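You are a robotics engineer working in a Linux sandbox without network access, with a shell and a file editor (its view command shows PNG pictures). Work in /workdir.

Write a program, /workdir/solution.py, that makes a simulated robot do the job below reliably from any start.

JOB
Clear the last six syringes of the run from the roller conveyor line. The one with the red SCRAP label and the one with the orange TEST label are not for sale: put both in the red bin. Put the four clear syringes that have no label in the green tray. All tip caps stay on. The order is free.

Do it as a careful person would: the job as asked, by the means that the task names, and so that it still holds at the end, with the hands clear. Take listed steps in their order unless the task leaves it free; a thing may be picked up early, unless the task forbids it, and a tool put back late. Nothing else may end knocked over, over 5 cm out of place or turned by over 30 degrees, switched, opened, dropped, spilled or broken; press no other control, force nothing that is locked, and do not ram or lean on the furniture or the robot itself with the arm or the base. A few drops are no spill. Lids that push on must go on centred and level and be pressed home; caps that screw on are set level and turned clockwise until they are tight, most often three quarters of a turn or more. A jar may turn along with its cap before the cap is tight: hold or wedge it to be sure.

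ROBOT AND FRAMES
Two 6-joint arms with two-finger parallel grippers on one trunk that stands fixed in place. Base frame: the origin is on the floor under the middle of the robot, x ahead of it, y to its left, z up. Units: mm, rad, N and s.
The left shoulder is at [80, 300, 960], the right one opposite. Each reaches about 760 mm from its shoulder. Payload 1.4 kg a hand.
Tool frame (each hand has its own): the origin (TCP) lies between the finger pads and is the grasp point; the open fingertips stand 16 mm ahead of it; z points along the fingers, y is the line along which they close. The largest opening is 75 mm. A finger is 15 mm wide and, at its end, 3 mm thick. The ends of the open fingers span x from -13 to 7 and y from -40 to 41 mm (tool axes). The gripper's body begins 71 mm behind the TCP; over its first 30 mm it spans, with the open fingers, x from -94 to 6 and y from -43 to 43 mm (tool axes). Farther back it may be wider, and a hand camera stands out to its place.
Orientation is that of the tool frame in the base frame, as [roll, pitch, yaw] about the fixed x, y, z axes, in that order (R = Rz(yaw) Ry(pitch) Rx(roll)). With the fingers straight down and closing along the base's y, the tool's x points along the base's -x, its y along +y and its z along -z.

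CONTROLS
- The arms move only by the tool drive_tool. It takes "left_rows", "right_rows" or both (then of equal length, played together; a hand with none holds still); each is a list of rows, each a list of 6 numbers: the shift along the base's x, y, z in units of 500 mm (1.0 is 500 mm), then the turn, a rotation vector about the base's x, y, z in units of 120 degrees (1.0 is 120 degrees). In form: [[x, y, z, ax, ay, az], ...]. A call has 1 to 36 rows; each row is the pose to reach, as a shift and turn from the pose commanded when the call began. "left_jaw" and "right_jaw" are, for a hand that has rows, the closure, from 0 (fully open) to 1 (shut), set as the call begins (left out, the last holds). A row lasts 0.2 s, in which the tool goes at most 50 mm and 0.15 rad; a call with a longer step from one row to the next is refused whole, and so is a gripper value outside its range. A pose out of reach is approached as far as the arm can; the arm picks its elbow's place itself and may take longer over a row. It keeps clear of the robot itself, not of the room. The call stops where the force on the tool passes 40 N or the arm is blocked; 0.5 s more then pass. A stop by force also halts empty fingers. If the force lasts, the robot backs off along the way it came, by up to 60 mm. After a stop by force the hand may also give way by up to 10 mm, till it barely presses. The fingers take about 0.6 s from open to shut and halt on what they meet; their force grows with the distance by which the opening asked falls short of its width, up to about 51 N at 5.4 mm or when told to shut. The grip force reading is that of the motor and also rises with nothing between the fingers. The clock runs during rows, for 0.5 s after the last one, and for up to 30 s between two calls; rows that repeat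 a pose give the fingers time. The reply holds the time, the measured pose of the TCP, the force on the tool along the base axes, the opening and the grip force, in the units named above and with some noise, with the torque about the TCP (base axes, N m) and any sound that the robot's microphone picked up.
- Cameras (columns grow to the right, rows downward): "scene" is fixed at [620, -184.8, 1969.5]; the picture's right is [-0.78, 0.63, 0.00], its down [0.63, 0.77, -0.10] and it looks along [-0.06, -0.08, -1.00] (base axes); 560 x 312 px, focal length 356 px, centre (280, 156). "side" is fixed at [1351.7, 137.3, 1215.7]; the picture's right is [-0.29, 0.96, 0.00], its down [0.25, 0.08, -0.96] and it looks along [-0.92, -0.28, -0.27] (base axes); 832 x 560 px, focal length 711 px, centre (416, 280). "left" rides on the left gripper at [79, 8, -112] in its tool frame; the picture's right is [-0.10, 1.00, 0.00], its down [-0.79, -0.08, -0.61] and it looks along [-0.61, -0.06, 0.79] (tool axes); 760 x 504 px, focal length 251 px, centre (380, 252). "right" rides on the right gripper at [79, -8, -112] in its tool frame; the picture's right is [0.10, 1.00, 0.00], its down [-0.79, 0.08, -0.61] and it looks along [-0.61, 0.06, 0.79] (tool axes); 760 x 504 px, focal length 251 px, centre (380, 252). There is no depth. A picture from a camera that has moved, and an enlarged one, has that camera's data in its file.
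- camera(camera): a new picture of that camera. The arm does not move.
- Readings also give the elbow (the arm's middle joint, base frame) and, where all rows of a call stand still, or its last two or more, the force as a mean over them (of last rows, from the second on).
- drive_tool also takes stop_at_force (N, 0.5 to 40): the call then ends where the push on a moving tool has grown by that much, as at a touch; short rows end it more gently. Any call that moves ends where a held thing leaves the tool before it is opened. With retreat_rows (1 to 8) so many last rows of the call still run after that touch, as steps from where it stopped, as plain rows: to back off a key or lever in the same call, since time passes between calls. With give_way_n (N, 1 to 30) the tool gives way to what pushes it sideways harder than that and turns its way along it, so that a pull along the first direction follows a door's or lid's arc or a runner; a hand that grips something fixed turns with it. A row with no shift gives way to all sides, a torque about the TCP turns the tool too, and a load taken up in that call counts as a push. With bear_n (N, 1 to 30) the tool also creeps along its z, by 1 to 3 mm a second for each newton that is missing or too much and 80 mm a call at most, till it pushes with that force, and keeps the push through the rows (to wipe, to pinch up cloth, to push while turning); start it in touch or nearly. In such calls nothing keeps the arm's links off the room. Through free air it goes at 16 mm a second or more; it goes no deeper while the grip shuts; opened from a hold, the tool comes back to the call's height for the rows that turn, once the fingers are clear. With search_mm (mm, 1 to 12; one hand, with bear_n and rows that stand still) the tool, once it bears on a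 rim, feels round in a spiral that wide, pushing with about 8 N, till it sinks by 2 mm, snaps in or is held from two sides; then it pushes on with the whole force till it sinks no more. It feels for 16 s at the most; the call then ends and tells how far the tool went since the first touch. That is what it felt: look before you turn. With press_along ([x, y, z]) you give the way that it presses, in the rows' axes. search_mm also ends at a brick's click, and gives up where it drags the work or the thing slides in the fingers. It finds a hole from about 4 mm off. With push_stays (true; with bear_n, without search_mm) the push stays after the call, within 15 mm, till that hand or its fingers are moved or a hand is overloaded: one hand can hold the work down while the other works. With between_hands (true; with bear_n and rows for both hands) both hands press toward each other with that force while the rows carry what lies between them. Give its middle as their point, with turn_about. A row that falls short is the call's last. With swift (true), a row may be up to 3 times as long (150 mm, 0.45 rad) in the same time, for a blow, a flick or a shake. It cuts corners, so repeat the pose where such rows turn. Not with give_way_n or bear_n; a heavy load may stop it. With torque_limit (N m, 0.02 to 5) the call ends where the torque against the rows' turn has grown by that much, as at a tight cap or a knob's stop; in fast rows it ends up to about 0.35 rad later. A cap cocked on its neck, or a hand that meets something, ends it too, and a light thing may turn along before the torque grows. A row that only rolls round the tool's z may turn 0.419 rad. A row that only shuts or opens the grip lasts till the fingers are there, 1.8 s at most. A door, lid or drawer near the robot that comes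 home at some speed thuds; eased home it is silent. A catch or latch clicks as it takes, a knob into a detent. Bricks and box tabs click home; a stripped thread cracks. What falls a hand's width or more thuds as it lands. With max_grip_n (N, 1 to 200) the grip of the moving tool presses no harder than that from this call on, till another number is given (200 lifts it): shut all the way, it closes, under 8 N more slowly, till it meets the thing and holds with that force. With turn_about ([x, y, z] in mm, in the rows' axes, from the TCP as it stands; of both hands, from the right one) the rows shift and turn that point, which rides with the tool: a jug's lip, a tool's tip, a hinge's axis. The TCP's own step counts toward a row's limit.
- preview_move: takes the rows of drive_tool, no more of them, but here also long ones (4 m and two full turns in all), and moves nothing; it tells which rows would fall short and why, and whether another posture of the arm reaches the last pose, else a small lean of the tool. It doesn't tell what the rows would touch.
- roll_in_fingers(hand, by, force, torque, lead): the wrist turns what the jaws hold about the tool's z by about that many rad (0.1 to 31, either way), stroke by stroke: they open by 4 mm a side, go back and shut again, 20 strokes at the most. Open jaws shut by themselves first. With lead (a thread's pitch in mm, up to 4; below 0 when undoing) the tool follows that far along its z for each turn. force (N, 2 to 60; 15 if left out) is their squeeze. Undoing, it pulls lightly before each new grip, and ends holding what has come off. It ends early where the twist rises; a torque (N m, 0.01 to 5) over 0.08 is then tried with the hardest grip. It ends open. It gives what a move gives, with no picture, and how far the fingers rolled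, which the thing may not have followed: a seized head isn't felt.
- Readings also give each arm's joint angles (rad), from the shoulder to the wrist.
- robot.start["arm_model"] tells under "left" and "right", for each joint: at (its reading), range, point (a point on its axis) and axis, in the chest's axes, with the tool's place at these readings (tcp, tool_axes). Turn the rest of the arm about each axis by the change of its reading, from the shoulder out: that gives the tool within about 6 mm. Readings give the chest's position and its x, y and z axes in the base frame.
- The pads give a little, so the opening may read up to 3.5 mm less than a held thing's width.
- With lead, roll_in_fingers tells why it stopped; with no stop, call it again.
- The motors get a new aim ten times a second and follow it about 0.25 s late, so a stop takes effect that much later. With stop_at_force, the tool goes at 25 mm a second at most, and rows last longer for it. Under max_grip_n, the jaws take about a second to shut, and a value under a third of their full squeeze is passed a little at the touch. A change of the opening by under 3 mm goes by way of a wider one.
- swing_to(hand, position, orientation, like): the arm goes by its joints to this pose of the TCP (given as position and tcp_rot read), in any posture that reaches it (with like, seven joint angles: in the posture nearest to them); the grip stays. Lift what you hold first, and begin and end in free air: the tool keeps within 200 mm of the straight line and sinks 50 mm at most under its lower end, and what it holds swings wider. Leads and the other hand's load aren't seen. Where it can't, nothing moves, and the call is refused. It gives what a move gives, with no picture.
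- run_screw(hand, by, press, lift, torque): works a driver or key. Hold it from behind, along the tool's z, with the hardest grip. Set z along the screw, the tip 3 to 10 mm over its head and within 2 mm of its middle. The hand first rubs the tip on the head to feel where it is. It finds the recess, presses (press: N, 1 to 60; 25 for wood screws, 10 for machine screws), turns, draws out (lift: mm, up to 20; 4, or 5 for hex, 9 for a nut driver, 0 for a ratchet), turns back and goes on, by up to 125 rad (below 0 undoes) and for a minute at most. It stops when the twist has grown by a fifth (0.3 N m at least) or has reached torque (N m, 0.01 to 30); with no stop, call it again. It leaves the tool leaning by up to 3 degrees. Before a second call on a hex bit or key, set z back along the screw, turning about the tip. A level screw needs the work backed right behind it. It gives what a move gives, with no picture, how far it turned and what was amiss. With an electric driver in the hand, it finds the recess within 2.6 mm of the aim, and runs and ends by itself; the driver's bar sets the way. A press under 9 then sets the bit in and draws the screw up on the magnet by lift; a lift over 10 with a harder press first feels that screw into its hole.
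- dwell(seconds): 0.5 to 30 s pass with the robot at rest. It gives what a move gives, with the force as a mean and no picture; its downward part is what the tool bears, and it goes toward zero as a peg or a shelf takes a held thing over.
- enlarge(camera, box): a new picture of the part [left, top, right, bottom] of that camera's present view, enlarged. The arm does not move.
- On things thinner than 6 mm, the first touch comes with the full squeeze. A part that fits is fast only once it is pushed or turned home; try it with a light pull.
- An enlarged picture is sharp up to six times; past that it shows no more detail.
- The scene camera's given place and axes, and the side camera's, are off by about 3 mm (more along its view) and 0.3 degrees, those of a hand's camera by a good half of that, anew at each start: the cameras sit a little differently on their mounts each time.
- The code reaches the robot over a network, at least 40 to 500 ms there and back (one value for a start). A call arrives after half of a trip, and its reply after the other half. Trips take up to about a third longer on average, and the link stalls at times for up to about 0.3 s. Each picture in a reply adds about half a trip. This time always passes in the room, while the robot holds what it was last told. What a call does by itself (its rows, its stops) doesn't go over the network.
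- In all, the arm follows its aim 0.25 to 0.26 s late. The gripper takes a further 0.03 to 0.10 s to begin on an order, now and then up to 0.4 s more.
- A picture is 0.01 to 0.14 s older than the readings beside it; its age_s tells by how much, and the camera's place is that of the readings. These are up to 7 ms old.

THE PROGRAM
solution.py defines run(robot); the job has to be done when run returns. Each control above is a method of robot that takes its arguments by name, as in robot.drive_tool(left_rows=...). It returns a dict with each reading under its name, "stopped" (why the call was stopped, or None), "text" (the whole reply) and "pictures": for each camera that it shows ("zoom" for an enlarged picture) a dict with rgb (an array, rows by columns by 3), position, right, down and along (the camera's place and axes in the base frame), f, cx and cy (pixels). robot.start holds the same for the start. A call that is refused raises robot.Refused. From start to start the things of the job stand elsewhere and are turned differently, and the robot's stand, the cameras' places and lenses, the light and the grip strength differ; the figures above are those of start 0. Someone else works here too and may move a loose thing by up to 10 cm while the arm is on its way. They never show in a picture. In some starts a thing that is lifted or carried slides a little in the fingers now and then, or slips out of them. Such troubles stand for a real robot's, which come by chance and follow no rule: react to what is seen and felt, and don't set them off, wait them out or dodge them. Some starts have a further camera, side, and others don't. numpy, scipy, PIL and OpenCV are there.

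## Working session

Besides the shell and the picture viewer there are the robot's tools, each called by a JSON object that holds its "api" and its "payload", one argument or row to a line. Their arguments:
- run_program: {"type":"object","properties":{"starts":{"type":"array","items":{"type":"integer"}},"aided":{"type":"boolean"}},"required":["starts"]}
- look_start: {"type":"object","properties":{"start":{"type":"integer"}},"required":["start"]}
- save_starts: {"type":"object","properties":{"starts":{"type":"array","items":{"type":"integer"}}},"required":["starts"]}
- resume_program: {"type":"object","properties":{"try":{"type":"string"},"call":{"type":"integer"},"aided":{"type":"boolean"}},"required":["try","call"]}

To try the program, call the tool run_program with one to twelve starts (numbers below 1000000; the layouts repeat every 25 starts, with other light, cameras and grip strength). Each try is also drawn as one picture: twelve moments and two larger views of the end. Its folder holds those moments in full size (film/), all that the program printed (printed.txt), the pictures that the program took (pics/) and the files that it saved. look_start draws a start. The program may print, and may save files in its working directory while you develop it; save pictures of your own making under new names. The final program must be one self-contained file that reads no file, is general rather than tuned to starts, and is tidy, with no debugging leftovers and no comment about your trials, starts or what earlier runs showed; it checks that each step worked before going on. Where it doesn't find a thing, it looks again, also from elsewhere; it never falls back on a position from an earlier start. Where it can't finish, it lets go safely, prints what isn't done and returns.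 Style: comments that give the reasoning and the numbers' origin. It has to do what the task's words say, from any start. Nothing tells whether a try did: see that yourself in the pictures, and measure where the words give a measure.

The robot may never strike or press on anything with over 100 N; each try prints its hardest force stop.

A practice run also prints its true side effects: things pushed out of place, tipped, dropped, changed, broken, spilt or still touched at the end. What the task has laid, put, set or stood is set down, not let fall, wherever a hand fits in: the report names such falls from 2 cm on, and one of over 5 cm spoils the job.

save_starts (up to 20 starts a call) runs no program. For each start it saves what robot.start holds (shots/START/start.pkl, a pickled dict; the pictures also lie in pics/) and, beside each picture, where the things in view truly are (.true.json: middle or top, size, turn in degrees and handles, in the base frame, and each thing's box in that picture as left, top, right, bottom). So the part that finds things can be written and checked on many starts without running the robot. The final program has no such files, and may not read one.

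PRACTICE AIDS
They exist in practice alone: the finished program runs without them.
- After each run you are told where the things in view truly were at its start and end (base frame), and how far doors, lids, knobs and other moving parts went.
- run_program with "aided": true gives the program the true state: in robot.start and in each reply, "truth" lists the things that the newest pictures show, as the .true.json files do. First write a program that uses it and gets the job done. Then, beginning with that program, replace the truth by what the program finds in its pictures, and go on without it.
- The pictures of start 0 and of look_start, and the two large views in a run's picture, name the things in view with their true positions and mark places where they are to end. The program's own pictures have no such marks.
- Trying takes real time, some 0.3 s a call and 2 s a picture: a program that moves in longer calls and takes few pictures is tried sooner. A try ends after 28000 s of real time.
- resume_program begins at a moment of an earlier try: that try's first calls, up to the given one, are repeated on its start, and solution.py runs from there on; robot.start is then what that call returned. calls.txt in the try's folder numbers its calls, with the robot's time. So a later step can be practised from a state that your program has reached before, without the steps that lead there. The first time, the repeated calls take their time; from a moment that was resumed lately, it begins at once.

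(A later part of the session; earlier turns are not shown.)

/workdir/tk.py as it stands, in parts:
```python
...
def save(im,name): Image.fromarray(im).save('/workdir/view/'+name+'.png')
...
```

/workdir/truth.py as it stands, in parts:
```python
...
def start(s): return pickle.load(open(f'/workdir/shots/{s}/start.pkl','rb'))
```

```bash
cd /workdir && ls old | tail -8 && cp -r src old/v31 && ls runs | tail -12 && cat mk.sh
```

```text
v24
v25_before_wedge
v26
v27
v28
v29_final_f
v30
v30_final_g
057_start674785
057_start79511
057_start837400
057_start860983
057_start961097
058_start294088
059_start220525
059_start294088
059_start701013
059_start701025
059_start837400
059_start886288
#!/bin/bash
# no arguments: the final file; with arguments: a development build
if [ $# = 0 ]; then cat src/*.py | grep -v '# DEV$' > solution.py; else cat src/*.py $@ > solution.py; fi
python -c "import ast;ast.parse(open('solution.py').read())"
```

```bash
cd /workdir && ls runs/059* | head -30; wc -l src/*.py
```

```text
runs/059_start220525:
calls.txt
film
film.png
fit000.jpg
fit001.jpg
fit002.jpg
fit003.jpg
fit004.jpg
fit005.jpg
fit006.jpg
fit007.jpg
fit008.jpg
fit009.jpg
fit010.jpg
fit011.jpg
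fit012.jpg
fit013.jpg
fit014.jpg
fit015.jpg
fit016.jpg
fit017.jpg
fit018.jpg
fit019.jpg
fit020.jpg
fit021.jpg
fit022.jpg
fit023.jpg
fit024.jpg
fit025.jpg
  123 src/a_geometry.py
  148 src/b_arm.py
  317 src/c_vision.py
  193 src/d_cell.py
  209 src/e_survey.py
  172 src/f_motion.py
  160 src/g_plan.py
  489 src/h_job.py
 1811 total
```

```bash
cd /workdir && grep -v -E ' fit - |search_syringe\*|fit_from| spot ' runs/059_start220525/notes.txt | cut -c1-220 | head -120; cat runs/059_start220525/printed.txt | tail -20
```

```text
  0.0  fit 0 find_mount 0.96 0.81 [2.4 0.1 1.1] [0. 0. 0.]
  3.9 survey 6 [(685.0, -84.0, 25), (573.0, 49.0, 45)]
  3.9 chose 22 -45 yaw 0 roll 0 cost 16
  3.9 --- [ 674. -395.  890.] False 18.0
  3.9 chose 22 -45 yaw 0 roll 0 cost 16
 15.8  fit 1 sight* 0.85 0.37 [-0.6 -6.8  3.8] [ 1.7 -3.  -0.6]
 15.8 grasp [-38. -45.   0.] 29.0 32.0
 18.7  fit 8 sight* 0.85 0.71 [-0.5  0.2 -0.9] [ 0.   0.2 -0.1]
 18.7  fit 9 sight_syringe* 0.89 0.30 [-0.1  0.2  0. ] [0. 0. 0.]
 23.5 pressed [ 1.8 -0.4  1.1]
 25.8 shut 16.8 [ 2.2 -1.1  0.9]
 27.8 load 0.93 0.93 [-0.2 -0.1  0.2] [0.  0.1 0.1]
 27.8 release 10 [678.3 -68.6   7.6] [  4. -46.  -0.] 38.0
 34.8  fit 11 sight* 1.00 0.96 [-3.   3.4  3.9] [-1.  -0.4  0.1]
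 34.8 load 0.90 0.90 [ 0.1  0.  -0.4] [-0.  -0.6 -0. ]
 34.8 release 9 [678.3 -68.6   7.4] [  4. -46.  -0.] 41.0
 37.9  fit 13 sight* 0.97 0.84 [-0.4  1.4  0.1] [ 0.3  0.2 -0. ]
 37.9 load 1.00 1.00 [ 0.1  0.  -0. ] [-0.  -0.1 -0.2]
 37.9 release 9 [678.3 -68.6   7.4] [  4. -47.  -0.] 41.0
 39.5 down [-0.3  0.2 -2. ]
 40.7 down [1.7 1.  7.1]
 41.8 down [-0.9  0.1 -5.4]
 45.5 opened 20.9
 51.8 survey 6 [(685.0, -84.0, 25), (573.0, 49.0, 45)]
 51.8 chose 22 -45 yaw 0 roll 0 cost 9
 51.8 --- [ 629. -439.  890.] False 18.0
 51.8 chose 22 -45 yaw 0 roll 0 cost 9
 61.4  fit 15 sight* 0.85 0.56 [ 0.7 -1.5  0.7] [-0.1  0.2 -0. ]
 61.4 grasp [-33. -45.   0.] 29.0 74.0
 64.4  fit 22 sight* 0.88 0.54 [ 0.9  3.1 -0.4] [0.  0.  0.2]
 64.4  fit 23 sight_syringe* 0.87 0.29 [-0.2  0.1  0. ] [0. 0. 0.]
 66.0  fit 24 sight* 0.89 0.56 [-0.2 -0.3  0.1] [-0.  0. -0.]
 66.0  fit 25 sight_syringe* 0.86 0.31 [ 0.1 -0.1  0. ] [0. 0. 0.]
 71.0 pressed [ 1.7 -0.4  0.8]
 73.4 shut 17.2 [ 3.8 -0.9  0.8]
 75.3 load 0.36 0.36 [ 1.  -0.7  0.1] [0.  1.4 3.1]
 75.3 TROUBLE the syringe sits askew in the fingers
 79.2 release 12 [ 632.6 -443.1   18.8] [-33. -47.  -6.] 84.0
 80.6 survey 5 [(685.0, -84.0, 25), (573.0, 49.0, 45)]
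 80.6 release 10 [692.6 -99.3   7.5] [  7. -47.  -0.] 37.0
 91.6  fit 132 sight* 1.00 1.00 [ 0.5 -0.3  1.4] [-0.8  0.2 -0.2]
 91.6 load 0.58 0.87 [-11.3   1.1   0.4] [ 0.1 -2.  -2.9]
 91.6 release 11 [692.6 -99.3   9. ] [ 10. -49.  -0.] 52.0
 96.8  fit 239 sight* 0.93 0.81 [ 0.1 -3.   0.9] [ 0.6  0.  -0.1]
 96.8 load 0.97 0.97 [ 0.5 -0.4  0.6] [ 0.  -0.2  0.5]
 96.8 release 11 [692.6 -99.3   9.7] [ 10. -49.  -0.] 54.0
 98.6 down [-1.2  1.3  1.9]
 99.7 down [2.4 2.  4.8]
103.4 opened 22.1
109.3 survey 6 [(685.0, -84.0, 25), (573.0, 49.0, 45)]
109.3 chose 22 -45 yaw 0 roll 0 cost 9
109.3 --- [ 581. -481.  890.] False 18.0
109.3 chose 22 -45 yaw 0 roll 0 cost 9
119.3  fit 241 sight* 0.92 0.59 [-0.7 -2.8  0.6] [-0.   0.1 -0.1]
119.3 grasp [-27. -45.   0.] 29.0 109.0
122.3  fit 248 sight* 0.90 0.58 [-0.2  0.1  0.1] [-0.  0. -0.]
122.3  fit 249 sight_syringe* 0.86 0.29 [-0.2  0.1  0. ] [0. 0. 0.]
127.2 pressed [ 2.  -0.5  0.9]
129.6 shut 17.0 [ 2.9 -1.4  1.1]
131.3 load 1.00 1.00 [-0.2 -0.1  0.1] [-0.  -0.2  0.3]
131.3 release 14 [ 706.1 -128.2   12. ] [ 10. -47.  18.] 39.0
140.1  fit 251 sight* 1.00 1.00 [ 0.2  1.3 -0.9] [-0.4 -0.1 -0. ]
140.1 load 0.91 0.91 [-0.1  0.1 -0.1] [-0.  -0.1 -0.2]
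140.1 release 14 [ 706.1 -128.2   11.9] [ 10. -47.  18.] 39.0
143.3  fit 253 sight* 0.95 0.79 [-0.  -0.6 -0.7] [ 0.3 -0.1  0.2]
143.3 load 0.82 0.82 [ 0.  -0.1  0.2] [0.  0.1 0.1]
143.3 release 14 [ 706.1 -128.2   12. ] [ 10. -47.  18.] 40.0
145.0 down [-0.1 -0.4 -0.8]
146.4 down [-0.3  0.3 -0.8]
147.6 down [ 0.8 -0.3  0.2]
151.3 opened 20.9
158.0 survey 6 [(685.0, -84.0, 25), (573.0, 49.0, 45)]
158.0 chose 0 -45 yaw 0 roll 0 cost 5
158.0 --- [ 535. -525.  890.] True 18.0
158.0 chose 0 -45 yaw 0 roll 0 cost 5
170.1  fit 255 sight* 0.94 0.54 [-0.7 -0.6  0.9] [-0.1  0.1  0.1]
170.1 grasp [-20. -45.  -0.] 7.0 128.0
173.0  fit 262 sight* 0.87 0.59 [-0.9  0.1 -0.3] [ 0.  -0.   0.2]
173.0  fit 263 sight_syringe* 0.97 0.94 [ 1.9 -1.7 -0.2] [ 0.7  0.7 -0.1]
177.9 pressed [ 3.1 -1.8  0.4]
180.4 shut 17.0 [ 3.8 -1.9  0.3]
182.2 load 0.98 0.98 [-0.2 -0.  -0.3] [0.  0.1 0. ]
182.2 release 6 [578.5  43.3   4.5] [ 11. -46.   6.] 57.0
192.7  fit 265 sight* 0.97 0.88 [-1.8  5.9  2.4] [ 0.3  0.4 -0.2]
192.7 load 1.00 1.00 [ 0.2 -0.  -0.3] [-0.  -0.1 -0.1]
192.7 release 6 [578.5  43.3   4.5] [ 11. -46.   6.] 55.0
196.3  fit 267 sight* 0.97 0.90 [-0.1  0.   0.2] [ 0.1 -0.  -0. ]
196.3 load 1.00 1.00 [0.2 0.  0. ] [-0.  -0.1  0. ]
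196.3 release 6 [578.5  43.3   4.5] [ 11. -47.   6.] 55.0
198.3 down [0.4 0.4 0.7]
199.6 down [ 0.9 -0.8 -2.6]
201.0 down [-1.2  1.4  1. ]
202.5 down [ 1.5 -0.8  4.2]
203.8 down [-1.3  1.  -2.4]
205.2 down [ 0.5 -0.7  1.8]
206.3 down [-0.6  0.8 -0.9]
210.0 opened 20.7
217.1 survey 6 [(685.0, -84.0, 25), (573.0, 49.0, 45)]
217.1 chose 58 -45 yaw 0 roll -20 cost 102
217.1 --- [ 765. -306.  890.] False 8.4
217.1 chose 58 -45 yaw 0 roll -20 cost 102
227.7  fit 269 sight* 0.96 0.72 [0.5 3.4 2.3] [ 0.5 -0.3 -0. ]
227.7 grasp [-48. -45. -20.] 65.0 16.0
232.3  fit 272 sight* 0.88 0.54 [1.1 0.1 0.1] [ 0.  -0.1 -0.2]
232.3  fit 273 sight_syringe* 0.93 0.69 [ 0.5 -0.6  0. ] [0. 0. 0.]
233.9  fit 274 sight* 0.88 0.58 [0.1 0.7 0.3] [-0.  0.  0.]
233.9  fit 275 sight_syringe* 0.97 0.96 [ 0.1 -0.1  0. ] [0. 0. 0.]
238.0 pressed [ 0.8  1.3 -1.2]
240.2 shut 5.9 [ 0.9  1.4 -1.9]
241.7 release 10 [ 542.6 -532.6   21.9] [-22. -45.  -2.] 168.0
245.9  fit 276 sight* 0.99 0.83 [-0.9 -3.1 -2.1] [-0.3  0.6  0. ]
247.8 down [-0.2  0.4 -3.9]
249.0 down [ 0.4  0.  -0.2]
250.3 down [1.  0.7 1.5]
251.4 down [-1.7 -0.9 -2. ]
255.1 opened 20.5
262.2 survey 6 [(685.0, -84.0, 25), (573.0, 49.0, 45)]
262.2 chose 22 -45 yaw 0 roll 0 cost 9
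262.2 --- [ 535. -525.  890.] False 18.0
262.2 chose 22 -45 yaw 0 roll 0 cost 9
Backing off, since the syringe sits askew in the fingers.
Done: 4 of 4 syringes seen in the green tray.
Done: 2 of 2 syringes seen in the red bin.
```

```bash
cd /workdir && cat src/h_job.py
```

```text
# ---------------------------------------------------------------- the job

# Places from the arm's foot at which the folded arm hides nothing of the work from above.
PARKS = ([150, 190], [220, 20])


class Job:
    def __init__(self, robot):
        self.robot, self.arm, self.cell = robot, Arm(robot), Cell()
        self.held = None        # the syringe in the fingers; its pose is where it was picked up
        self.hold = None        # the tool's pose in the frame of that syringe
        self.pinch = IN_VALLEY  # how it is held
        self.errors = {}        # the hand's error as last measured at the conveyor and at each box
        self.before = None      # the first view of the whole cell from above
        self.misses = []        # the places at which a syringe was reached for in vain, and how
        self.troubles = 0       # how many steps in a row have gone wrong

    # ---- looking at the whole cell

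    def folded(self, offset, z, pitch):
        place = np.append(self.arm.reach.foot[:2] + offset, z)
        return pose(tool_turn(self.arm.reach.bearing(place), pitch, 0), place)

    def scene_view(self):
        x, y = grid(*(np.arange(low, high, 40) for low, high in AREA.T))
        points = np.c_[x, y, np.full(len(x), LINE_TOP)]
        points = points[np.linalg.norm(points - self.arm.reach.foot, axis=1) < FARTHEST + HALF_LENGTH]
        if self.cell.complete:
            points = points[self.cell.within_bounds(points)]
        view = sharpened(self.robot, self.robot.camera(camera="scene")["pictures"]["scene"], points)
        view.hidden = covered(view, self.arm.reach.solids(self.arm.pose))
        return view

    def hand_view(self, offset, z):
        arm = self.arm
        arm.travel(self.folded(offset, z, -10 * DEG), [], right_jaw=0.0)
        view = arm.look()
        view.hidden = covered(view, arm.reach.solids(arm.pose)[:3] + hand_solids(arm.pose, arm.width))
        return view

    def overviews(self, known):
        """Views of the cell, each from elsewhere, and whether it was taken with the arm parked.
        If the scene camera does not show all, the hand's camera looks into the bin, whose walls
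        hide part of its floor, and then at everything else from three bearings."""
        arm = self.arm
        if self.held:
            # A syringe waits low over the rollers, in case it slips.
            self.carry_to(shifted(self.release_at(LINE), HOVER * UP), known)
            yield self.scene_view(), False
            return
        for offset in PARKS:
            arm.travel(self.folded(offset, 1020, -20 * DEG), known.blocks())
            yield self.scene_view(), True
        if self.cell.complete:
            # With the hand 70 mm short of the bin's middle, all of its floor shows past the fingers.
            way = (self.cell.boxes[BIN][:3, 3] - arm.reach.foot)[:2]
            view = self.hand_view(unit(way) * min(np.linalg.norm(way) - 70, 560), 1040)
            if self.locate_hand(view, BIN, 7, 3):
                view.hidden |= ~covered(view, [box_solid(self.cell.boxes[BIN], BIN)])
                yield view, False
        for bearing in np.array([25, -15, -55]) * DEG:
            view = self.hand_view(330 * np.array([np.cos(bearing), np.sin(bearing)]), 1080)
            if self.cell.complete:
                self.locate_hand(view, LINE, 7, 3, spread=12)
                view.hidden |= covered(view, [box_solid(self.cell.boxes[BIN], BIN)])
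            yield view, False

    def add_syringes(self, view, is_parked):
        cell = self.cell
        for syringe in find_syringes(view, cell, self.before if is_parked else None, self.arm.reach.foot):
            is_hidden = self.held and cell.over_line(syringe.pose[:3, 3])
            if len(cell.syringes) < COUNT and not is_hidden and not any(map(syringe.coincides, cell.syringes)):
                cell.syringes.append(syringe)
        if is_parked and self.before is None:
            view.hidden |= covered(view, [box_solid(T, box) for box, T in cell.boxes.items()]
                                   + [solid for s in cell.syringes for solid in syringe_solids(s.pose)])
            self.before = view

    def survey(self):
        """Find the boxes and the syringes anew, and look from elsewhere while any is missing."""
        known, foot = self.cell, self.arm.reach.foot
        cell = Cell(known.line, known.blocked, known.seats)
        if self.held:
            # The hand will hide part of the conveyor, so what lay there is taken to lie there still.
            cell.syringes = [s for s in known.syringes if known.over_line(s.pose[:3, 3])]
        unsearched = []
        for view, is_parked in self.overviews(known):
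            for box in (TRAY, BIN):
                T = None if box in cell.boxes else find_box(view, box, known.boxes.get(box))
                if T is not None:
                    cell.boxes[box] = T
            if cell.line is None and TRAY in cell.boxes:
                cell.line = find_line(view, (cell.boxes[TRAY][:3, 3] + foot) / 2)
            # Syringes can be told from their ground only once it is known what that ground is.
            unsearched.append((view, is_parked))
            if not cell.complete:
                continue
            self.cell = cell
            while unsearched:
                self.add_syringes(*unsearched.pop(0))
            note("survey", len(cell.syringes), [(*T[:2, 3].round().tolist(), round(heading_of(T) / DEG)) for T in cell.boxes.values()])  # DEV
            if len(cell.syringes) == COUNT:
                break
        if not cell.complete:
            raise Trouble("the conveyor, the tray or the bin was not found")

    # ---- looking with the hand's camera

    def load(self):
        return carry(np.linalg.inv(self.hold), LOAD) if self.held else np.zeros((0, 3))

    def visible_in(self, view, with_load=True):
        """A filter that drops the edges which the hand or its load may cover."""
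        solids = hand_solids(self.arm.pose, self.arm.width)
        if with_load and self.held:
            solids += syringe_solids(self.arm.pose @ np.linalg.inv(self.hold))
        return uncovered(view, solids)

    def landmark_edges(self, view, landmark, move, spread):
        """The edges of a box, or of the rollers by the hand and of the syringes between them."""
        cell, tool = self.cell, self.arm.pose[:3, 3]
        if landmark is BIN:
            return box_edges(view, move @ cell.boxes[BIN], BIN)
        if landmark is TRAY:
            # Its ribs may be hidden by its syringes, and any part of it by the bin.
            inside = [solid for s in cell.syringes if cell.box_round(s.pose[:3, 3]) is TRAY
                      for solid in syringe_solids(move @ s.pose)]
            edges = uncovered(view, inside)(box_edges(view, move @ cell.boxes[TRAY], TRAY))
            return edges and past_bin(edges, view.eye, move @ cell.boxes[BIN])
        middle = round(place_in(cell.line, tool)[1] / PITCH)
        near = [s for s in cell.syringes if cell.in_valley(s.pose)
                and abs(place_in(cell.line, s.pose[:3, 3])[1] / PITCH - middle) < spread + 1]
        edges = outlines(view, rollers(move @ cell.line, middle - spread, middle + spread)
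                         + [(syringe_solids(move @ s.pose), LIGHT, 4.0) for s in near])
        return edges and Cell(move @ cell.line).above_covers(edges, view.eye)

    def locate_hand(self, view, landmark, mm, degrees, spread=4):
        """Correct the hand's pose by a thing whose place is known; tells whether it was found."""
        visible = self.visible_in(view)
        # The rollers all look alike, so a wider search could only mistake one for its neighbour.
        fit = fit_edges(view, lambda move: visible(self.landmark_edges(view, landmark, move, spread)),
                        twists(mm * np.eye(3), degrees * DEG * np.eye(3)), self.arm.pose[:3, 3],
                        restarts=0 if landmark is LINE else 16)
        found = np.linalg.inv(fit.move) @ self.arm.pose
        if landmark is LINE:
            is_found = fit.support > 0.55
        else:
            # A wrong pose can match two thirds of a box's edges, and a box has no room for a 5 mm
            # error. A jump of three times the usual error means that the box itself has been moved,
            # unless a new look from above keeps showing it in the same place.
            jump = np.linalg.norm(found[:2, 3] - self.arm.pose[:2, 3])
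            is_found = fit.support > 0.7 and fit.weakest > 0.15 and fit.doubt < 4.5 and jump < 20 + 3 * self.troubles
        if is_found:
            self.arm.is_at(found)
            self.arm.place(view)
        return is_found

    def sight(self, landmark, rough=False, needed=True):
        """Find the hand by the conveyor or a box. After a long move it may be off by some 7 mm
        and 3 degrees, after a short one by a third of that."""
        view = self.arm.look()
        if self.locate_hand(view, landmark, *((7, 3) if rough else (2.5, 1))):
            self.errors[landmark] = self.arm.shift, self.arm.twist
        elif needed:
            # The fault may lie in the error measured here before, so that is not used again.
            self.errors.pop(landmark, None)
            self.expect_error_of(landmark)
            raise Trouble(f"the {landmark.name} does not look as expected")
        return view

    def expect_error_of(self, landmark):
        """Go by the hand's error as last measured there, or else at the conveyor, which stands fast."""
        self.arm.shift, self.arm.twist = self.errors.get(landmark) or self.errors.get(LINE) or (np.zeros(3), np.eye(3))

    def sight_syringe(self, view, syringe, rough=False):
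        """Correct a syringe's pose; from above, it may even have been seen the wrong way round."""
        cell, past_hand = self.cell, self.visible_in(view)
        others = [solid for s in cell.syringes if s is not syringe for solid in syringe_solids(s.pose)]
        coloured = painted(view, [[box_solid(T, box) for box, T in cell.boxes.items()], others]) == 1

        def visible(edges):
            if edges:
                # Where it juts out of a box or lies over another syringe, its ground has no colour.
                is_coloured = look_up(coloured, view.pixels(edges.points) + 3 * edges.normals)
                plain = np.isin(edges.channel, (GREEN, RED)) & ~is_coloured
                edges.channel[plain], edges.gain[plain] = ANY, 3.0
            return past_hand(edges)

        if rough:
            support, T = cell.search_syringe(view, syringe.pose, syringe.pose[:3, 3] + 1e4 * UP, [0, -12, 12], visible)
        else:
            fit = cell.fit_syringe(view, syringe.pose, 3, visible)
            support, T = fit.support, fit.move @ syringe.pose
        # Glare may bleach the ground along one whole side of it.
        if support < (0.55 if rough else 0.4) or (rough and is_bare_roller(view, cell, T)):
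            raise Trouble("a syringe is not where it was")
        syringe.pose = T

    def sight_load(self, view):
        """Measure how the syringe sits in the fingers; it can slide and swivel between the pads."""
        self.check_grip()
        tool, visible = self.arm.pose, self.visible_in(view, with_load=False)
        believed, pinched = tool @ np.linalg.inv(self.hold), carry(tool, TIP[None])[0]
        along, across, upward = believed[:3, 0], tool[:3, 1], believed[:3, 2]
        # Fingertips that stood on the rollers hold the barrel at a well-known depth.
        depth = 0.7 if self.pinch is IN_VALLEY else 2.0
        freedom = twists([2 * along, depth * upward, 0.2 * across], [1.5 * DEG * across, DEG * upward])

        def fit_from(slide, swivel, yaw):
            R = turn((swivel * across + yaw * upward) * DEG)
            T = pose(R, pinched - R @ pinched) @ shifted(believed, slide * along)
            fit = fit_edges(view, lambda move: visible(outlines(view, [(syringe_solids(move @ T), ANY, 3.5)], 3)),
                            freedom, pinched)
            return fit.support, fit.move @ T, np.hypot(slide, swivel)

        support, T, _ = fit_from(0, 0, 0)
        first = support  # DEV
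        if support < 0.75:
            # Seen almost end on, many poses look alike; a big change needs better evidence.
            starts = grid(np.arange(-18, 19, 9), np.arange(-18, 19, 6), [-4, 0, 4])
            found = max(map(fit_from, *starts), key=lambda found: found[0] - 0.003 * found[2])
            if found[0] > 0.84:
                support, T, _ = found
        note('load', '%.2f %.2f' % (first, support), place_in(believed, T[:3, 3]).round(1), (turn_of(believed[:3, :3].T @ T[:3, :3]) / DEG).round(1))  # DEV
        if support < 0.6:
            raise Trouble("the syringe sits askew in the fingers")
        self.hold = np.linalg.inv(T) @ tool

    # ---- moving a syringe

    def is_gripping(self):
        """The pads give a little, so the opening reads up to 3.5 mm less than what they hold. If
        it reads more than that thickness, a rib or a wall is pinched too."""
        return -4 < self.arm.width - self.pinch.thickness < 0.4

    def check_grip(self):
        if not self.is_gripping():
            raise Trouble("the syringe is not between the fingers")

    def pick(self, syringe, pinch):
        """Take hold of a syringe and lift it. The grasp is chosen anew if the closer look shows
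        that the syringe lies otherwise than it seemed from above."""
        arm, cell = self.arm, self.cell
        landmark, in_valley = cell.landmark_by(syringe), cell.in_valley(syringe.pose)

        def over(height):
            return shifted(cell.aim_at(syringe) @ grasp, height * UP)

        for _ in range(3):
            grasp, planned = choose_grasp(arm, cell, syringe, pinch), syringe.pose
            if grasp is None:
                raise Trouble("the fingers cannot get at a syringe")
            arm.travel(over(HOVER), cell.blocks(), right_jaw=1 - pinch.opening / 75)
            self.sight_syringe(self.sight(landmark, rough=True, needed=in_valley), syringe, rough=True)
            if planned[:3, 0] @ syringe.pose[:3, 0] > 0.95 and arm.reach.slack(arm.as_read(over(10))) > 3:
                break
        else:
            raise Trouble("it is unclear how a syringe lies")
        note("grasp", (arm.angles(over(0)) / DEG).round(), grasp[0, 3].round(), arm.reach.slack(arm.as_read(over(0))).round())  # DEV
        if cell.is_done(syringe):
            raise Trouble("a syringe is in its place after all")
        # At 28 mm the fingertips are still over the syringe's flange and the tray's rim.
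        if in_valley:
            arm.play([arm.as_read(over(28))])
        elif not arm.lower(over(28)):
            raise Trouble("something is in the way of the hand")
        # The fingertips pass the syringe with 3 to 8 mm to spare, so they must be within 3 mm.
        for height in (20, 16, 13):
            arm.creep(over(height))
            self.sight_syringe(self.sight(landmark, needed=in_valley), syringe)
            if abs(place_in(over(height), arm.pose[:3, 3])[1]) < 3:
                break
        arm.creep(over(9), step=5.0)
        # Press once, unless the hand has sunk that far by itself, and again if it hangs high.
        # Hard fingertips meet hard rollers, so this goes at only 10 mm a second.
        for enough in (2 - pinch.press, 3):
            if arm.pose[2, 3] > over(enough)[2, 3]:
                arm.creep(over(-pinch.press), step=2.0)
        note("pressed", (arm.pose[:3, 3] - over(0)[:3, 3]).round(1))  # DEV
        self.pinch = pinch
        arm.grip(0)
        note("shut", arm.width, (arm.pose[:3, 3] - over(0)[:3, 3]).round(1))  # DEV
        self.check_grip()
        # The pads centre the syringe between them, but touch too little of it to turn it.
        local = np.linalg.inv(arm.pose) @ syringe.pose
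        pinched = local[:3, 3] + local[:3, 0] * place_in(local, TIP)[0]
        self.held, self.hold = syringe, np.linalg.inv(shifted(local, [0, -pinched[1], 0]))
        cell.syringes.remove(syringe)
        if in_valley:
            cell.seats.append(cell.valley_at(syringe.pose[:3, 3]))
        arm.rise(HOVER)
        self.check_grip()
        # Shut on the cap, the fingers hide the whole syringe from the hand's camera.
        if pinch is not BY_CAP:
            self.sight_load(arm.look())

    def carry_to(self, goal, cell):
        """Carry the syringe along the conveyor and over the tray, not across the gap to the floor.
        Between the two it stays square to the conveyor, so it cannot slip into the slot there.
        The hand stays higher than the bin near the boxes, since these may have been moved."""
        arm, foot, tray = self.arm, self.arm.reach.foot, cell.boxes[TRAY][:3, 3]
        blocks = cell.blocks() + [block(T, 0, 0, 200, 200, TABLE_Z + box.size[2]) for box, T in cell.boxes.items()]
        is_leaving = cell.over_line(arm.pose[:3, 3])
        if is_leaving != cell.over_line(goal[:3, 3]):
            on_line = arm.pose if is_leaving else goal
            place = on_line[:3, 3]
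            corner = place + cell.line[:3, 1] * ((tray - place) @ cell.line[:3, 1])
            for ends in [(place, corner), (foot, tray)][::1 if is_leaving else -1]:
                # Both stops keep to where the arm is still far from full stretch.
                way = polyline(ends, 10)[:, :2]
                way = way[np.linalg.norm(way - foot[:2], axis=1) < 580]
                if len(way) > 3:
                    arm.travel(pose(on_line[:3, :3], [*way[-1], place[2]]), blocks, self.load())
        arm.travel(goal, blocks, self.load())
        self.check_grip()

    def set_down(self, release, early=0.0):
        """Lower the syringe, let go and draw the hand out; it may touch down `early` mm too high."""
        arm = self.arm
        top = arm.pose[2, 3] - release[2, 3]
        if not arm.lower(release) and arm.pose[2, 3] > release[2, 3] + early:
            self.cell.blocked.append((release @ np.linalg.inv(self.hold))[:3, 3])
            raise Trouble("something is in the way of the syringe")
        self.check_grip()
        arm.let_loose(LET_GO_OPENING)
        note("opened", arm.width)  # DEV
        self.held = None
        arm.rise(top + 20)

    def release_at(self, place, near=None):
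        arm = self.arm
        (cost, release), = releases(arm, self.cell, place, self.hold[None], near)
        note("release", round(min(cost, 999)), ((release @ np.linalg.inv(self.hold))[:3, 3] - [0, 0, TABLE_Z + WALL + LYING]).round(1), (arm.angles(release) / DEG).round(), arm.reach.slack(arm.as_read(release)).round())  # DEV
        if not np.isfinite(cost):
            raise Trouble(f"the {place.name} is out of reach")
        return release

    def put(self):
        """Take the held syringe to its box, line the hand up there and set the syringe down."""
        arm, cell, box = self.arm, self.cell, self.held.box
        self.expect_error_of(box)
        release = self.release_at(box)
        self.carry_to(release, cell)
        try:
            view = self.sight(box, rough=True)
        except Trouble:
            # From higher up, more of the box is in view.
            arm.rise(HOVER)
            view = self.sight(box, rough=True)
        self.sight_load(view)
        release = self.release_at(box, release)
        for _ in range(3):
            # Half way through the gap over the rim, the joints already bear as they will at the end.
            arm.travel(shifted(release, 20 * UP), cell.blocks(), self.load())
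            arm.creep(release, arm.pose[2, 3] - release[2, 3] - TRAVEL_GAP / 2)
            # If this closer look keeps failing, the one from above has to do.
            self.sight_load(self.sight(box, needed=self.troubles < 2))
            release = self.release_at(box, release)
            if np.linalg.norm(release[:2, 3] - arm.pose[:2, 3]) < 6:
                break
        self.set_down(release)

    def needs_new_hold(self):
        """Whether the syringe had better be laid back and taken anew where the arm is free to lean:
        if it hangs by its cap, or if that shortens a long fall into its box by 15 mm (45 in cost)."""
        arm, cell, box = self.arm, self.cell, self.held.box
        if self.pinch is BY_CAP:
            return True
        valleys, valley_cost = free_valleys(cell, arm.reach.foot)
        again = Syringe(valleys[valley_cost.argmin()], self.held.labelled)
        (cost, _), = releases(arm, cell, box, self.hold[None])
        if cost < 45 or np.linalg.norm(again.pose[:3, 3] - self.held.pose[:3, 3]) < 3 * PITCH:
            return False
        hold = choose_grasp(arm, cell, again, IN_VALLEY)
        return hold is not None and releases(arm, cell, box, hold[None])[0][0] + 45 < cost

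    def lay_back(self):
        """Lay the syringe on the rollers, to take hold of it anew."""
        self.expect_error_of(LINE)
        release = self.release_at(LINE)
        self.carry_to(shifted(release, HOVER * UP), self.cell)
        self.sight(LINE, rough=True, needed=False)
        # A syringe that is held askew meets the rollers early, but can rest on them all the same.
        # Only from a barrel's thickness up may it have met another syringe instead.
        self.set_down(release, early=2 * BARREL_R)

    def let_go(self):
        """The last resort: lower the syringe onto whatever lies below, feeling for it, and open."""
        for _ in range(15):
            height = self.arm.pose[2, 3]
            self.arm.creep(shifted(self.arm.pose, -10 * UP))
            if self.arm.pose[2, 3] > height - 3:
                break
        self.held = None
        self.back_off()

    def back_off(self):
        """After a trouble: keep a syringe that is still held well, let go of anything else, and rise."""
        if not (self.held and self.is_gripping()):
            self.held = None
            self.arm.let_loose(max(self.arm.width + 8, LET_GO_OPENING))
        self.arm.rise(np.clip(TABLE_Z + BIN_SIZE[2] + HOVER - self.arm.pose[2, 3], 10, None))

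    # ---- the whole

    def next_pick(self):
        """The misplaced syringe to take next and its pinch, or None. Loose ones go first, from the
        top, unless they keep making trouble; then those by the tray, so that none is carried over
        another. What was missed twice waits; so does a fetch by the cap, which needs free valleys."""
        cell, options = self.cell, []
        for syringe in (s for s in cell.syringes if not cell.is_done(s)):
            place = syringe.pose[:3, 3]
            if cell.in_valley(syringe.pose):
                ways, rank = (IN_VALLEY, BY_CAP), cell.beyond(TRAY, place)
            else:
                ways = (NARROW,) if min(cell.walls_beside(syringe)) < ROOM else (LOOSE, BY_CAP)
                rank = (0 if self.troubles < 2 else 5000) - place[2]
            for pinch in ways:
                missed = sum(np.linalg.norm(place - old) < 15 and how is pinch for old, how in self.misses)
                if missed < 4:
                    options.append(((missed // 2, pinch is BY_CAP, rank), syringe, pinch))
        for _, syringe, pinch in sorted(options, key=lambda option: option[0]):
            self.expect_error_of(cell.landmark_by(syringe))
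            if choose_grasp(self.arm, cell, syringe, pinch) is not None:
                return syringe, pinch
        return None

    def step(self):
        """Look at the cell and move one syringe; tells whether there was any to move. After three
        troubles in a row, a syringe that is still held is laid down, to be taken anew."""
        self.survey()
        if self.held and self.troubles >= 3:
            self.lay_back()
            return True
        if not self.held:
            chosen = self.next_pick()
            if chosen is None:
                return False
            note("---", chosen[0].pose[:3, 3].round(), chosen[0].labelled, chosen[1].thickness)  # DEV
            syringe, pinch = chosen
            self.misses.append((syringe.pose[:3, 3], pinch))    # until it is in the fingers
            self.pick(syringe, pinch)
            self.misses.pop()
        if self.needs_new_hold():
            self.lay_back()
        else:
            self.put()
        return True

    def attempt(self, action):
        """The action's result, or None after a trouble, from which the hand has then backed off.
        A picture with nothing to fit can make the algebra fail; that is a trouble like any other."""
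        try:
            return action()
        except (Trouble, self.robot.Refused, np.linalg.LinAlgError) as trouble:
            print(f"Backing off, since {trouble}.")
            note("TROUBLE", trouble)  # DEV
        with suppress(Trouble, self.robot.Refused):
            self.back_off()
        return None

    def work(self):
        """Step by step until nothing is left to move. The bounds on the steps only make sure that a
        hopeless job ends, with the syringe laid down and the hand clear."""
        for _ in range(6 * COUNT):
            moved = self.attempt(self.step)
            if moved is False:
                return
            self.troubles = 0 if moved else self.troubles + 1
            if self.troubles >= 10:
                break
        if self.held:
            self.attempt(self.lay_back)
        if self.held:
            self.attempt(self.let_go)
        self.attempt(self.survey)

    def report(self):
        for box, wanted in ((TRAY, PLAIN), (BIN, LABELLED)):
            there = sum(s.box is box and self.cell.is_done(s) for s in self.cell.syringes)
            print(f"{'Done' if there == wanted else 'NOT DONE'}: {there} of {wanted} syringes seen in the {box.name}.")


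def run(robot):
    job = Job(robot)
    job.work()
    job.report()
```

```bash
cd /workdir && ls runs/059_start220525/pics | head -40; sed -n 1,200p runs/059_start220525/calls.txt | sed -n 40,75p | cut -c1-160; cat tk.py | head -30
```

```text
000_left.json
000_left.png
000_right.json
000_right.png
000_scene.json
000_scene.png
000_side.json
000_side.png
002_scene.json
002_scene.png
003_zoom.json
003_zoom.png
004_zoom.json
004_zoom.png
005_zoom.json
005_zoom.png
006_zoom.json
006_zoom.png
007_zoom.json
007_zoom.png
008_zoom.json
008_zoom.png
009_zoom.json
009_zoom.png
010_zoom.json
010_zoom.png
013_right.json
013_right.png
016_right.json
016_right.png
022_right.json
022_right.png
026_right.json
026_right.png
030_right.json
030_right.png
040_scene.json
040_scene.png
041_zoom.json
041_zoom.png
40 54.2 s enlarge
41 61.4 s drive_tool
42 61.7 s camera
43 63.0 s drive_tool
44 64.4 s drive_tool
45 64.6 s camera
46 66.0 s drive_tool
47 66.2 s camera
48 67.8 s drive_tool
49 71.0 s drive_tool
50 73.4 s drive_tool
51 75.3 s drive_tool
52 75.5 s camera
53 79.2 s drive_tool
54 80.6 s drive_tool
55 80.8 s camera
56 81.2 s enlarge
57 81.5 s enlarge
58 81.9 s enlarge
59 82.3 s enlarge
60 82.6 s enlarge
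61 83.0 s enlarge
62 88.2 s drive_tool
63 91.6 s drive_tool
64 91.8 s camera
65 95.7 s drive_tool
66 96.8 s drive_tool
67 97.1 s camera
68 98.6 s drive_tool
69 99.7 s drive_tool
70 101.7 s drive_tool
71 103.4 s drive_tool
72 104.7 s drive_tool
73 109.3 s drive_tool
74 109.5 s camera
75 110.1 s enlarge
import numpy as np, cv2, json, pickle
from PIL import Image
def proj(p,X):
    d=np.asarray(X,float)-p['position']; z=d@p['along']
    return np.stack([p['cx']+p['f']*(d@p['right'])/z, p['cy']+p['f']*(d@p['down'])/z],-1)
def ray(p,u,v):
    return np.asarray(p['along'])+np.multiply.outer((np.asarray(u)-p['cx'])/p['f'],p['right'])+np.multiply.outer((np.asarray(v)-p['cy'])/p['f'],p['down'])
def hit(p,u,v,z):
    d=ray(p,u,v); return p['position']+d*((z-p['position'][2])/d[...,2])[...,None]
def ortho(p,c,z,w,h,res,yaw=0):
    a=np.array([np.cos(yaw),np.sin(yaw),0]); b=np.array([np.sin(yaw),-np.cos(yaw),0])
    U,V=np.meshgrid(np.arange(-w/2,w/2,res),np.arange(-h/2,h/2,res))
    X=np.array([c[0],c[1],z])+U[...,None]*a+V[...,None]*b
    q=(proj(p,X)-0.5).astype(np.float32)
    return cv2.remap(p['rgb'],q[...,0],q[...,1],cv2.INTER_CUBIC)
def load(path):
    p=json.load(open(path+'.json'))
    p={k:(np.array(v) if isinstance(v,list) else v) for k,v in p.items()}
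    p['rgb']=np.array(Image.open(path+'.png').convert('RGB')); return p
def grid(im,w,h,res,step=10):
    im=im.copy()
    for x in np.arange(-(w//2//step)*step,w/2,step):
        u=int(round((x+w/2)/res)); cv2.line(im,(u,0),(u,8 if x%50 else 20),(255,255,0),1)
        if x%20==0: cv2.putText(im,str(int(x)),(u-8,32),0,0.35,(255,255,0))
    for y in np.arange(-(h//2//step)*step,h/2,step):
        v=int(round((y+h/2)/res)); cv2.line(im,(0,v),(8 if y%50 else 20,v),(255,255,0),1)
        cv2.putText(im,str(int(y)),(22,v+4),0,0.35,(255,255,0))
    return im
def save(im,name): Image.fromarray(im).save('/workdir/view/'+name+'.png')
import glob
```

```bash
cd /workdir && python -c "
from PIL import Image
import glob
d='runs/059_start220525/pics/'
fs=sorted(glob.glob(d+'*_right.png'))
print([f[-13:] for f in fs][:14])
pick=[f for f in fs if int(f.split('/')[-1][:3]) in (26,27,53,52,65,64,68,67)]
print(pick)
ims=[Image.open(f).convert('RGB').crop((230,150,530,450)).resize((450,450),Image.LANCZOS) for f in pick[:4]]
W=Image.new('RGB',(450*len(ims),450))
for i,m in enumerate(ims): W.paste(m,(450*i,0))
W.save('view/a.png')
"
```

```text
['000_right.png', '013_right.png', '016_right.png', '022_right.png', '026_right.png', '030_right.png', '049_right.png', '052_right.png', '054_right.png', '061_right.png', '075_right.png', '079_right.png', '097_right.png', '100_right.png']
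['runs/059_start220525/pics/026_right.png', 'runs/059_start220525/pics/052_right.png']
```

```bash
cd /workdir && python -c "
from PIL import Image
d='runs/059_start220525/pics/'
pick=[d+'%03d_right.png'%i for i in (22,54,61,75)]
ims=[Image.open(f).convert('RGB').crop((230,120,530,420)).resize((420,420),Image.LANCZOS) for f in pick[:4]]
W=Image.new('RGB',(420*len(ims),420))
for i,m in enumerate(ims): W.paste(m,(420*i,0))
W.save('view/a.png')
"
```

```text
(no output)
```

View /workdir/view/a.png

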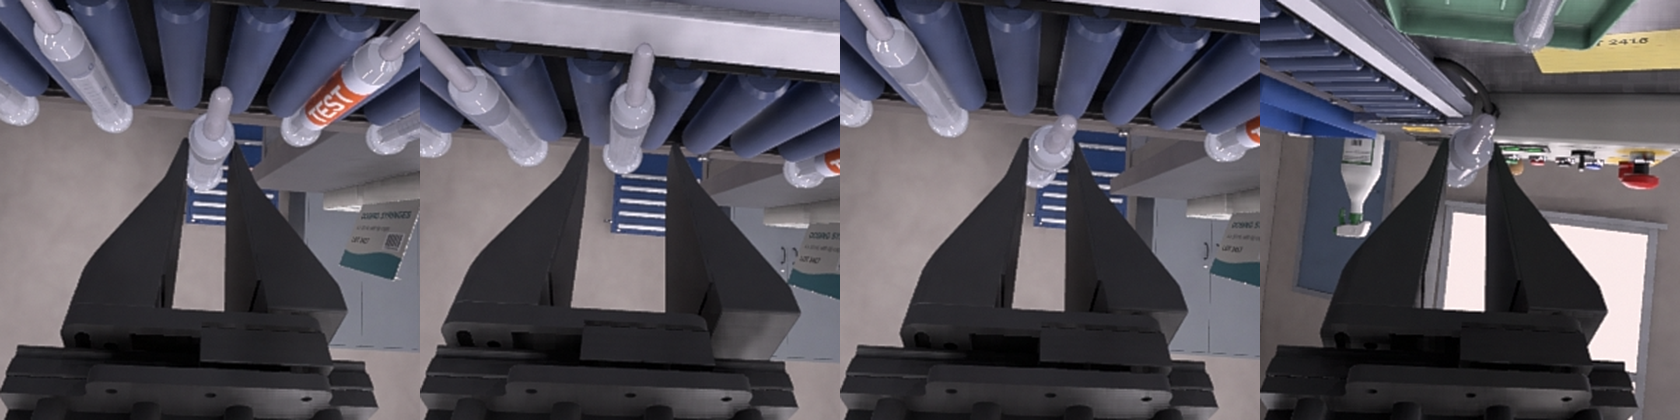

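```bash
cd /workdir && ./mk.sh && awk 'length>120' solution.py | wc -l; grep -nE 'DEV|note\(|truth|pickle|open\(' solution.py; python -m pyflakes solution.py 2>&1 | head; wc -l solution.py; md5sum solution.py; cp solution.py old/final_h.py
python - <<'E'
import random,glob,re
used={int(re.search(r'start(\d+)',d).group(1)) for d in glob.glob('runs/*start*')}
random.seed(20241223)
def pick(mod=None):
    while True:
        n=random.randrange(1000,1000000)
        if n not in used and (mod is None or n%25==mod):
            used.add(n); return n
print([pick(m) for m in (0,13,0,13,None,None,None,None,None,None,None,None)])
print([pick(m) for m in range(1,13)])
print([pick(m) for m in list(range(14,25))+[13]])
print([pick() for m in range(12)])
E
```

```text
0
python3.13: No module named pyflakes
1798 solution.py
0dc61f37f676fad21b36e2f7703d47b7  solution.py
[758200, 196313, 162150, 785113, 157792, 567972, 618556, 205308, 724688, 253482, 708163, 488101]
[419626, 511377, 505803, 893879, 803205, 514506, 976207, 806808, 733259, 951085, 46686, 187987]
[435514, 67965, 714841, 735767, 939743, 442819, 874170, 522571, 714497, 457598, 537349, 235438]
[677832, 727587, 894594, 312408, 432763, 980866, 641861, 649136, 32491, 109536, 582395, 54600]
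```

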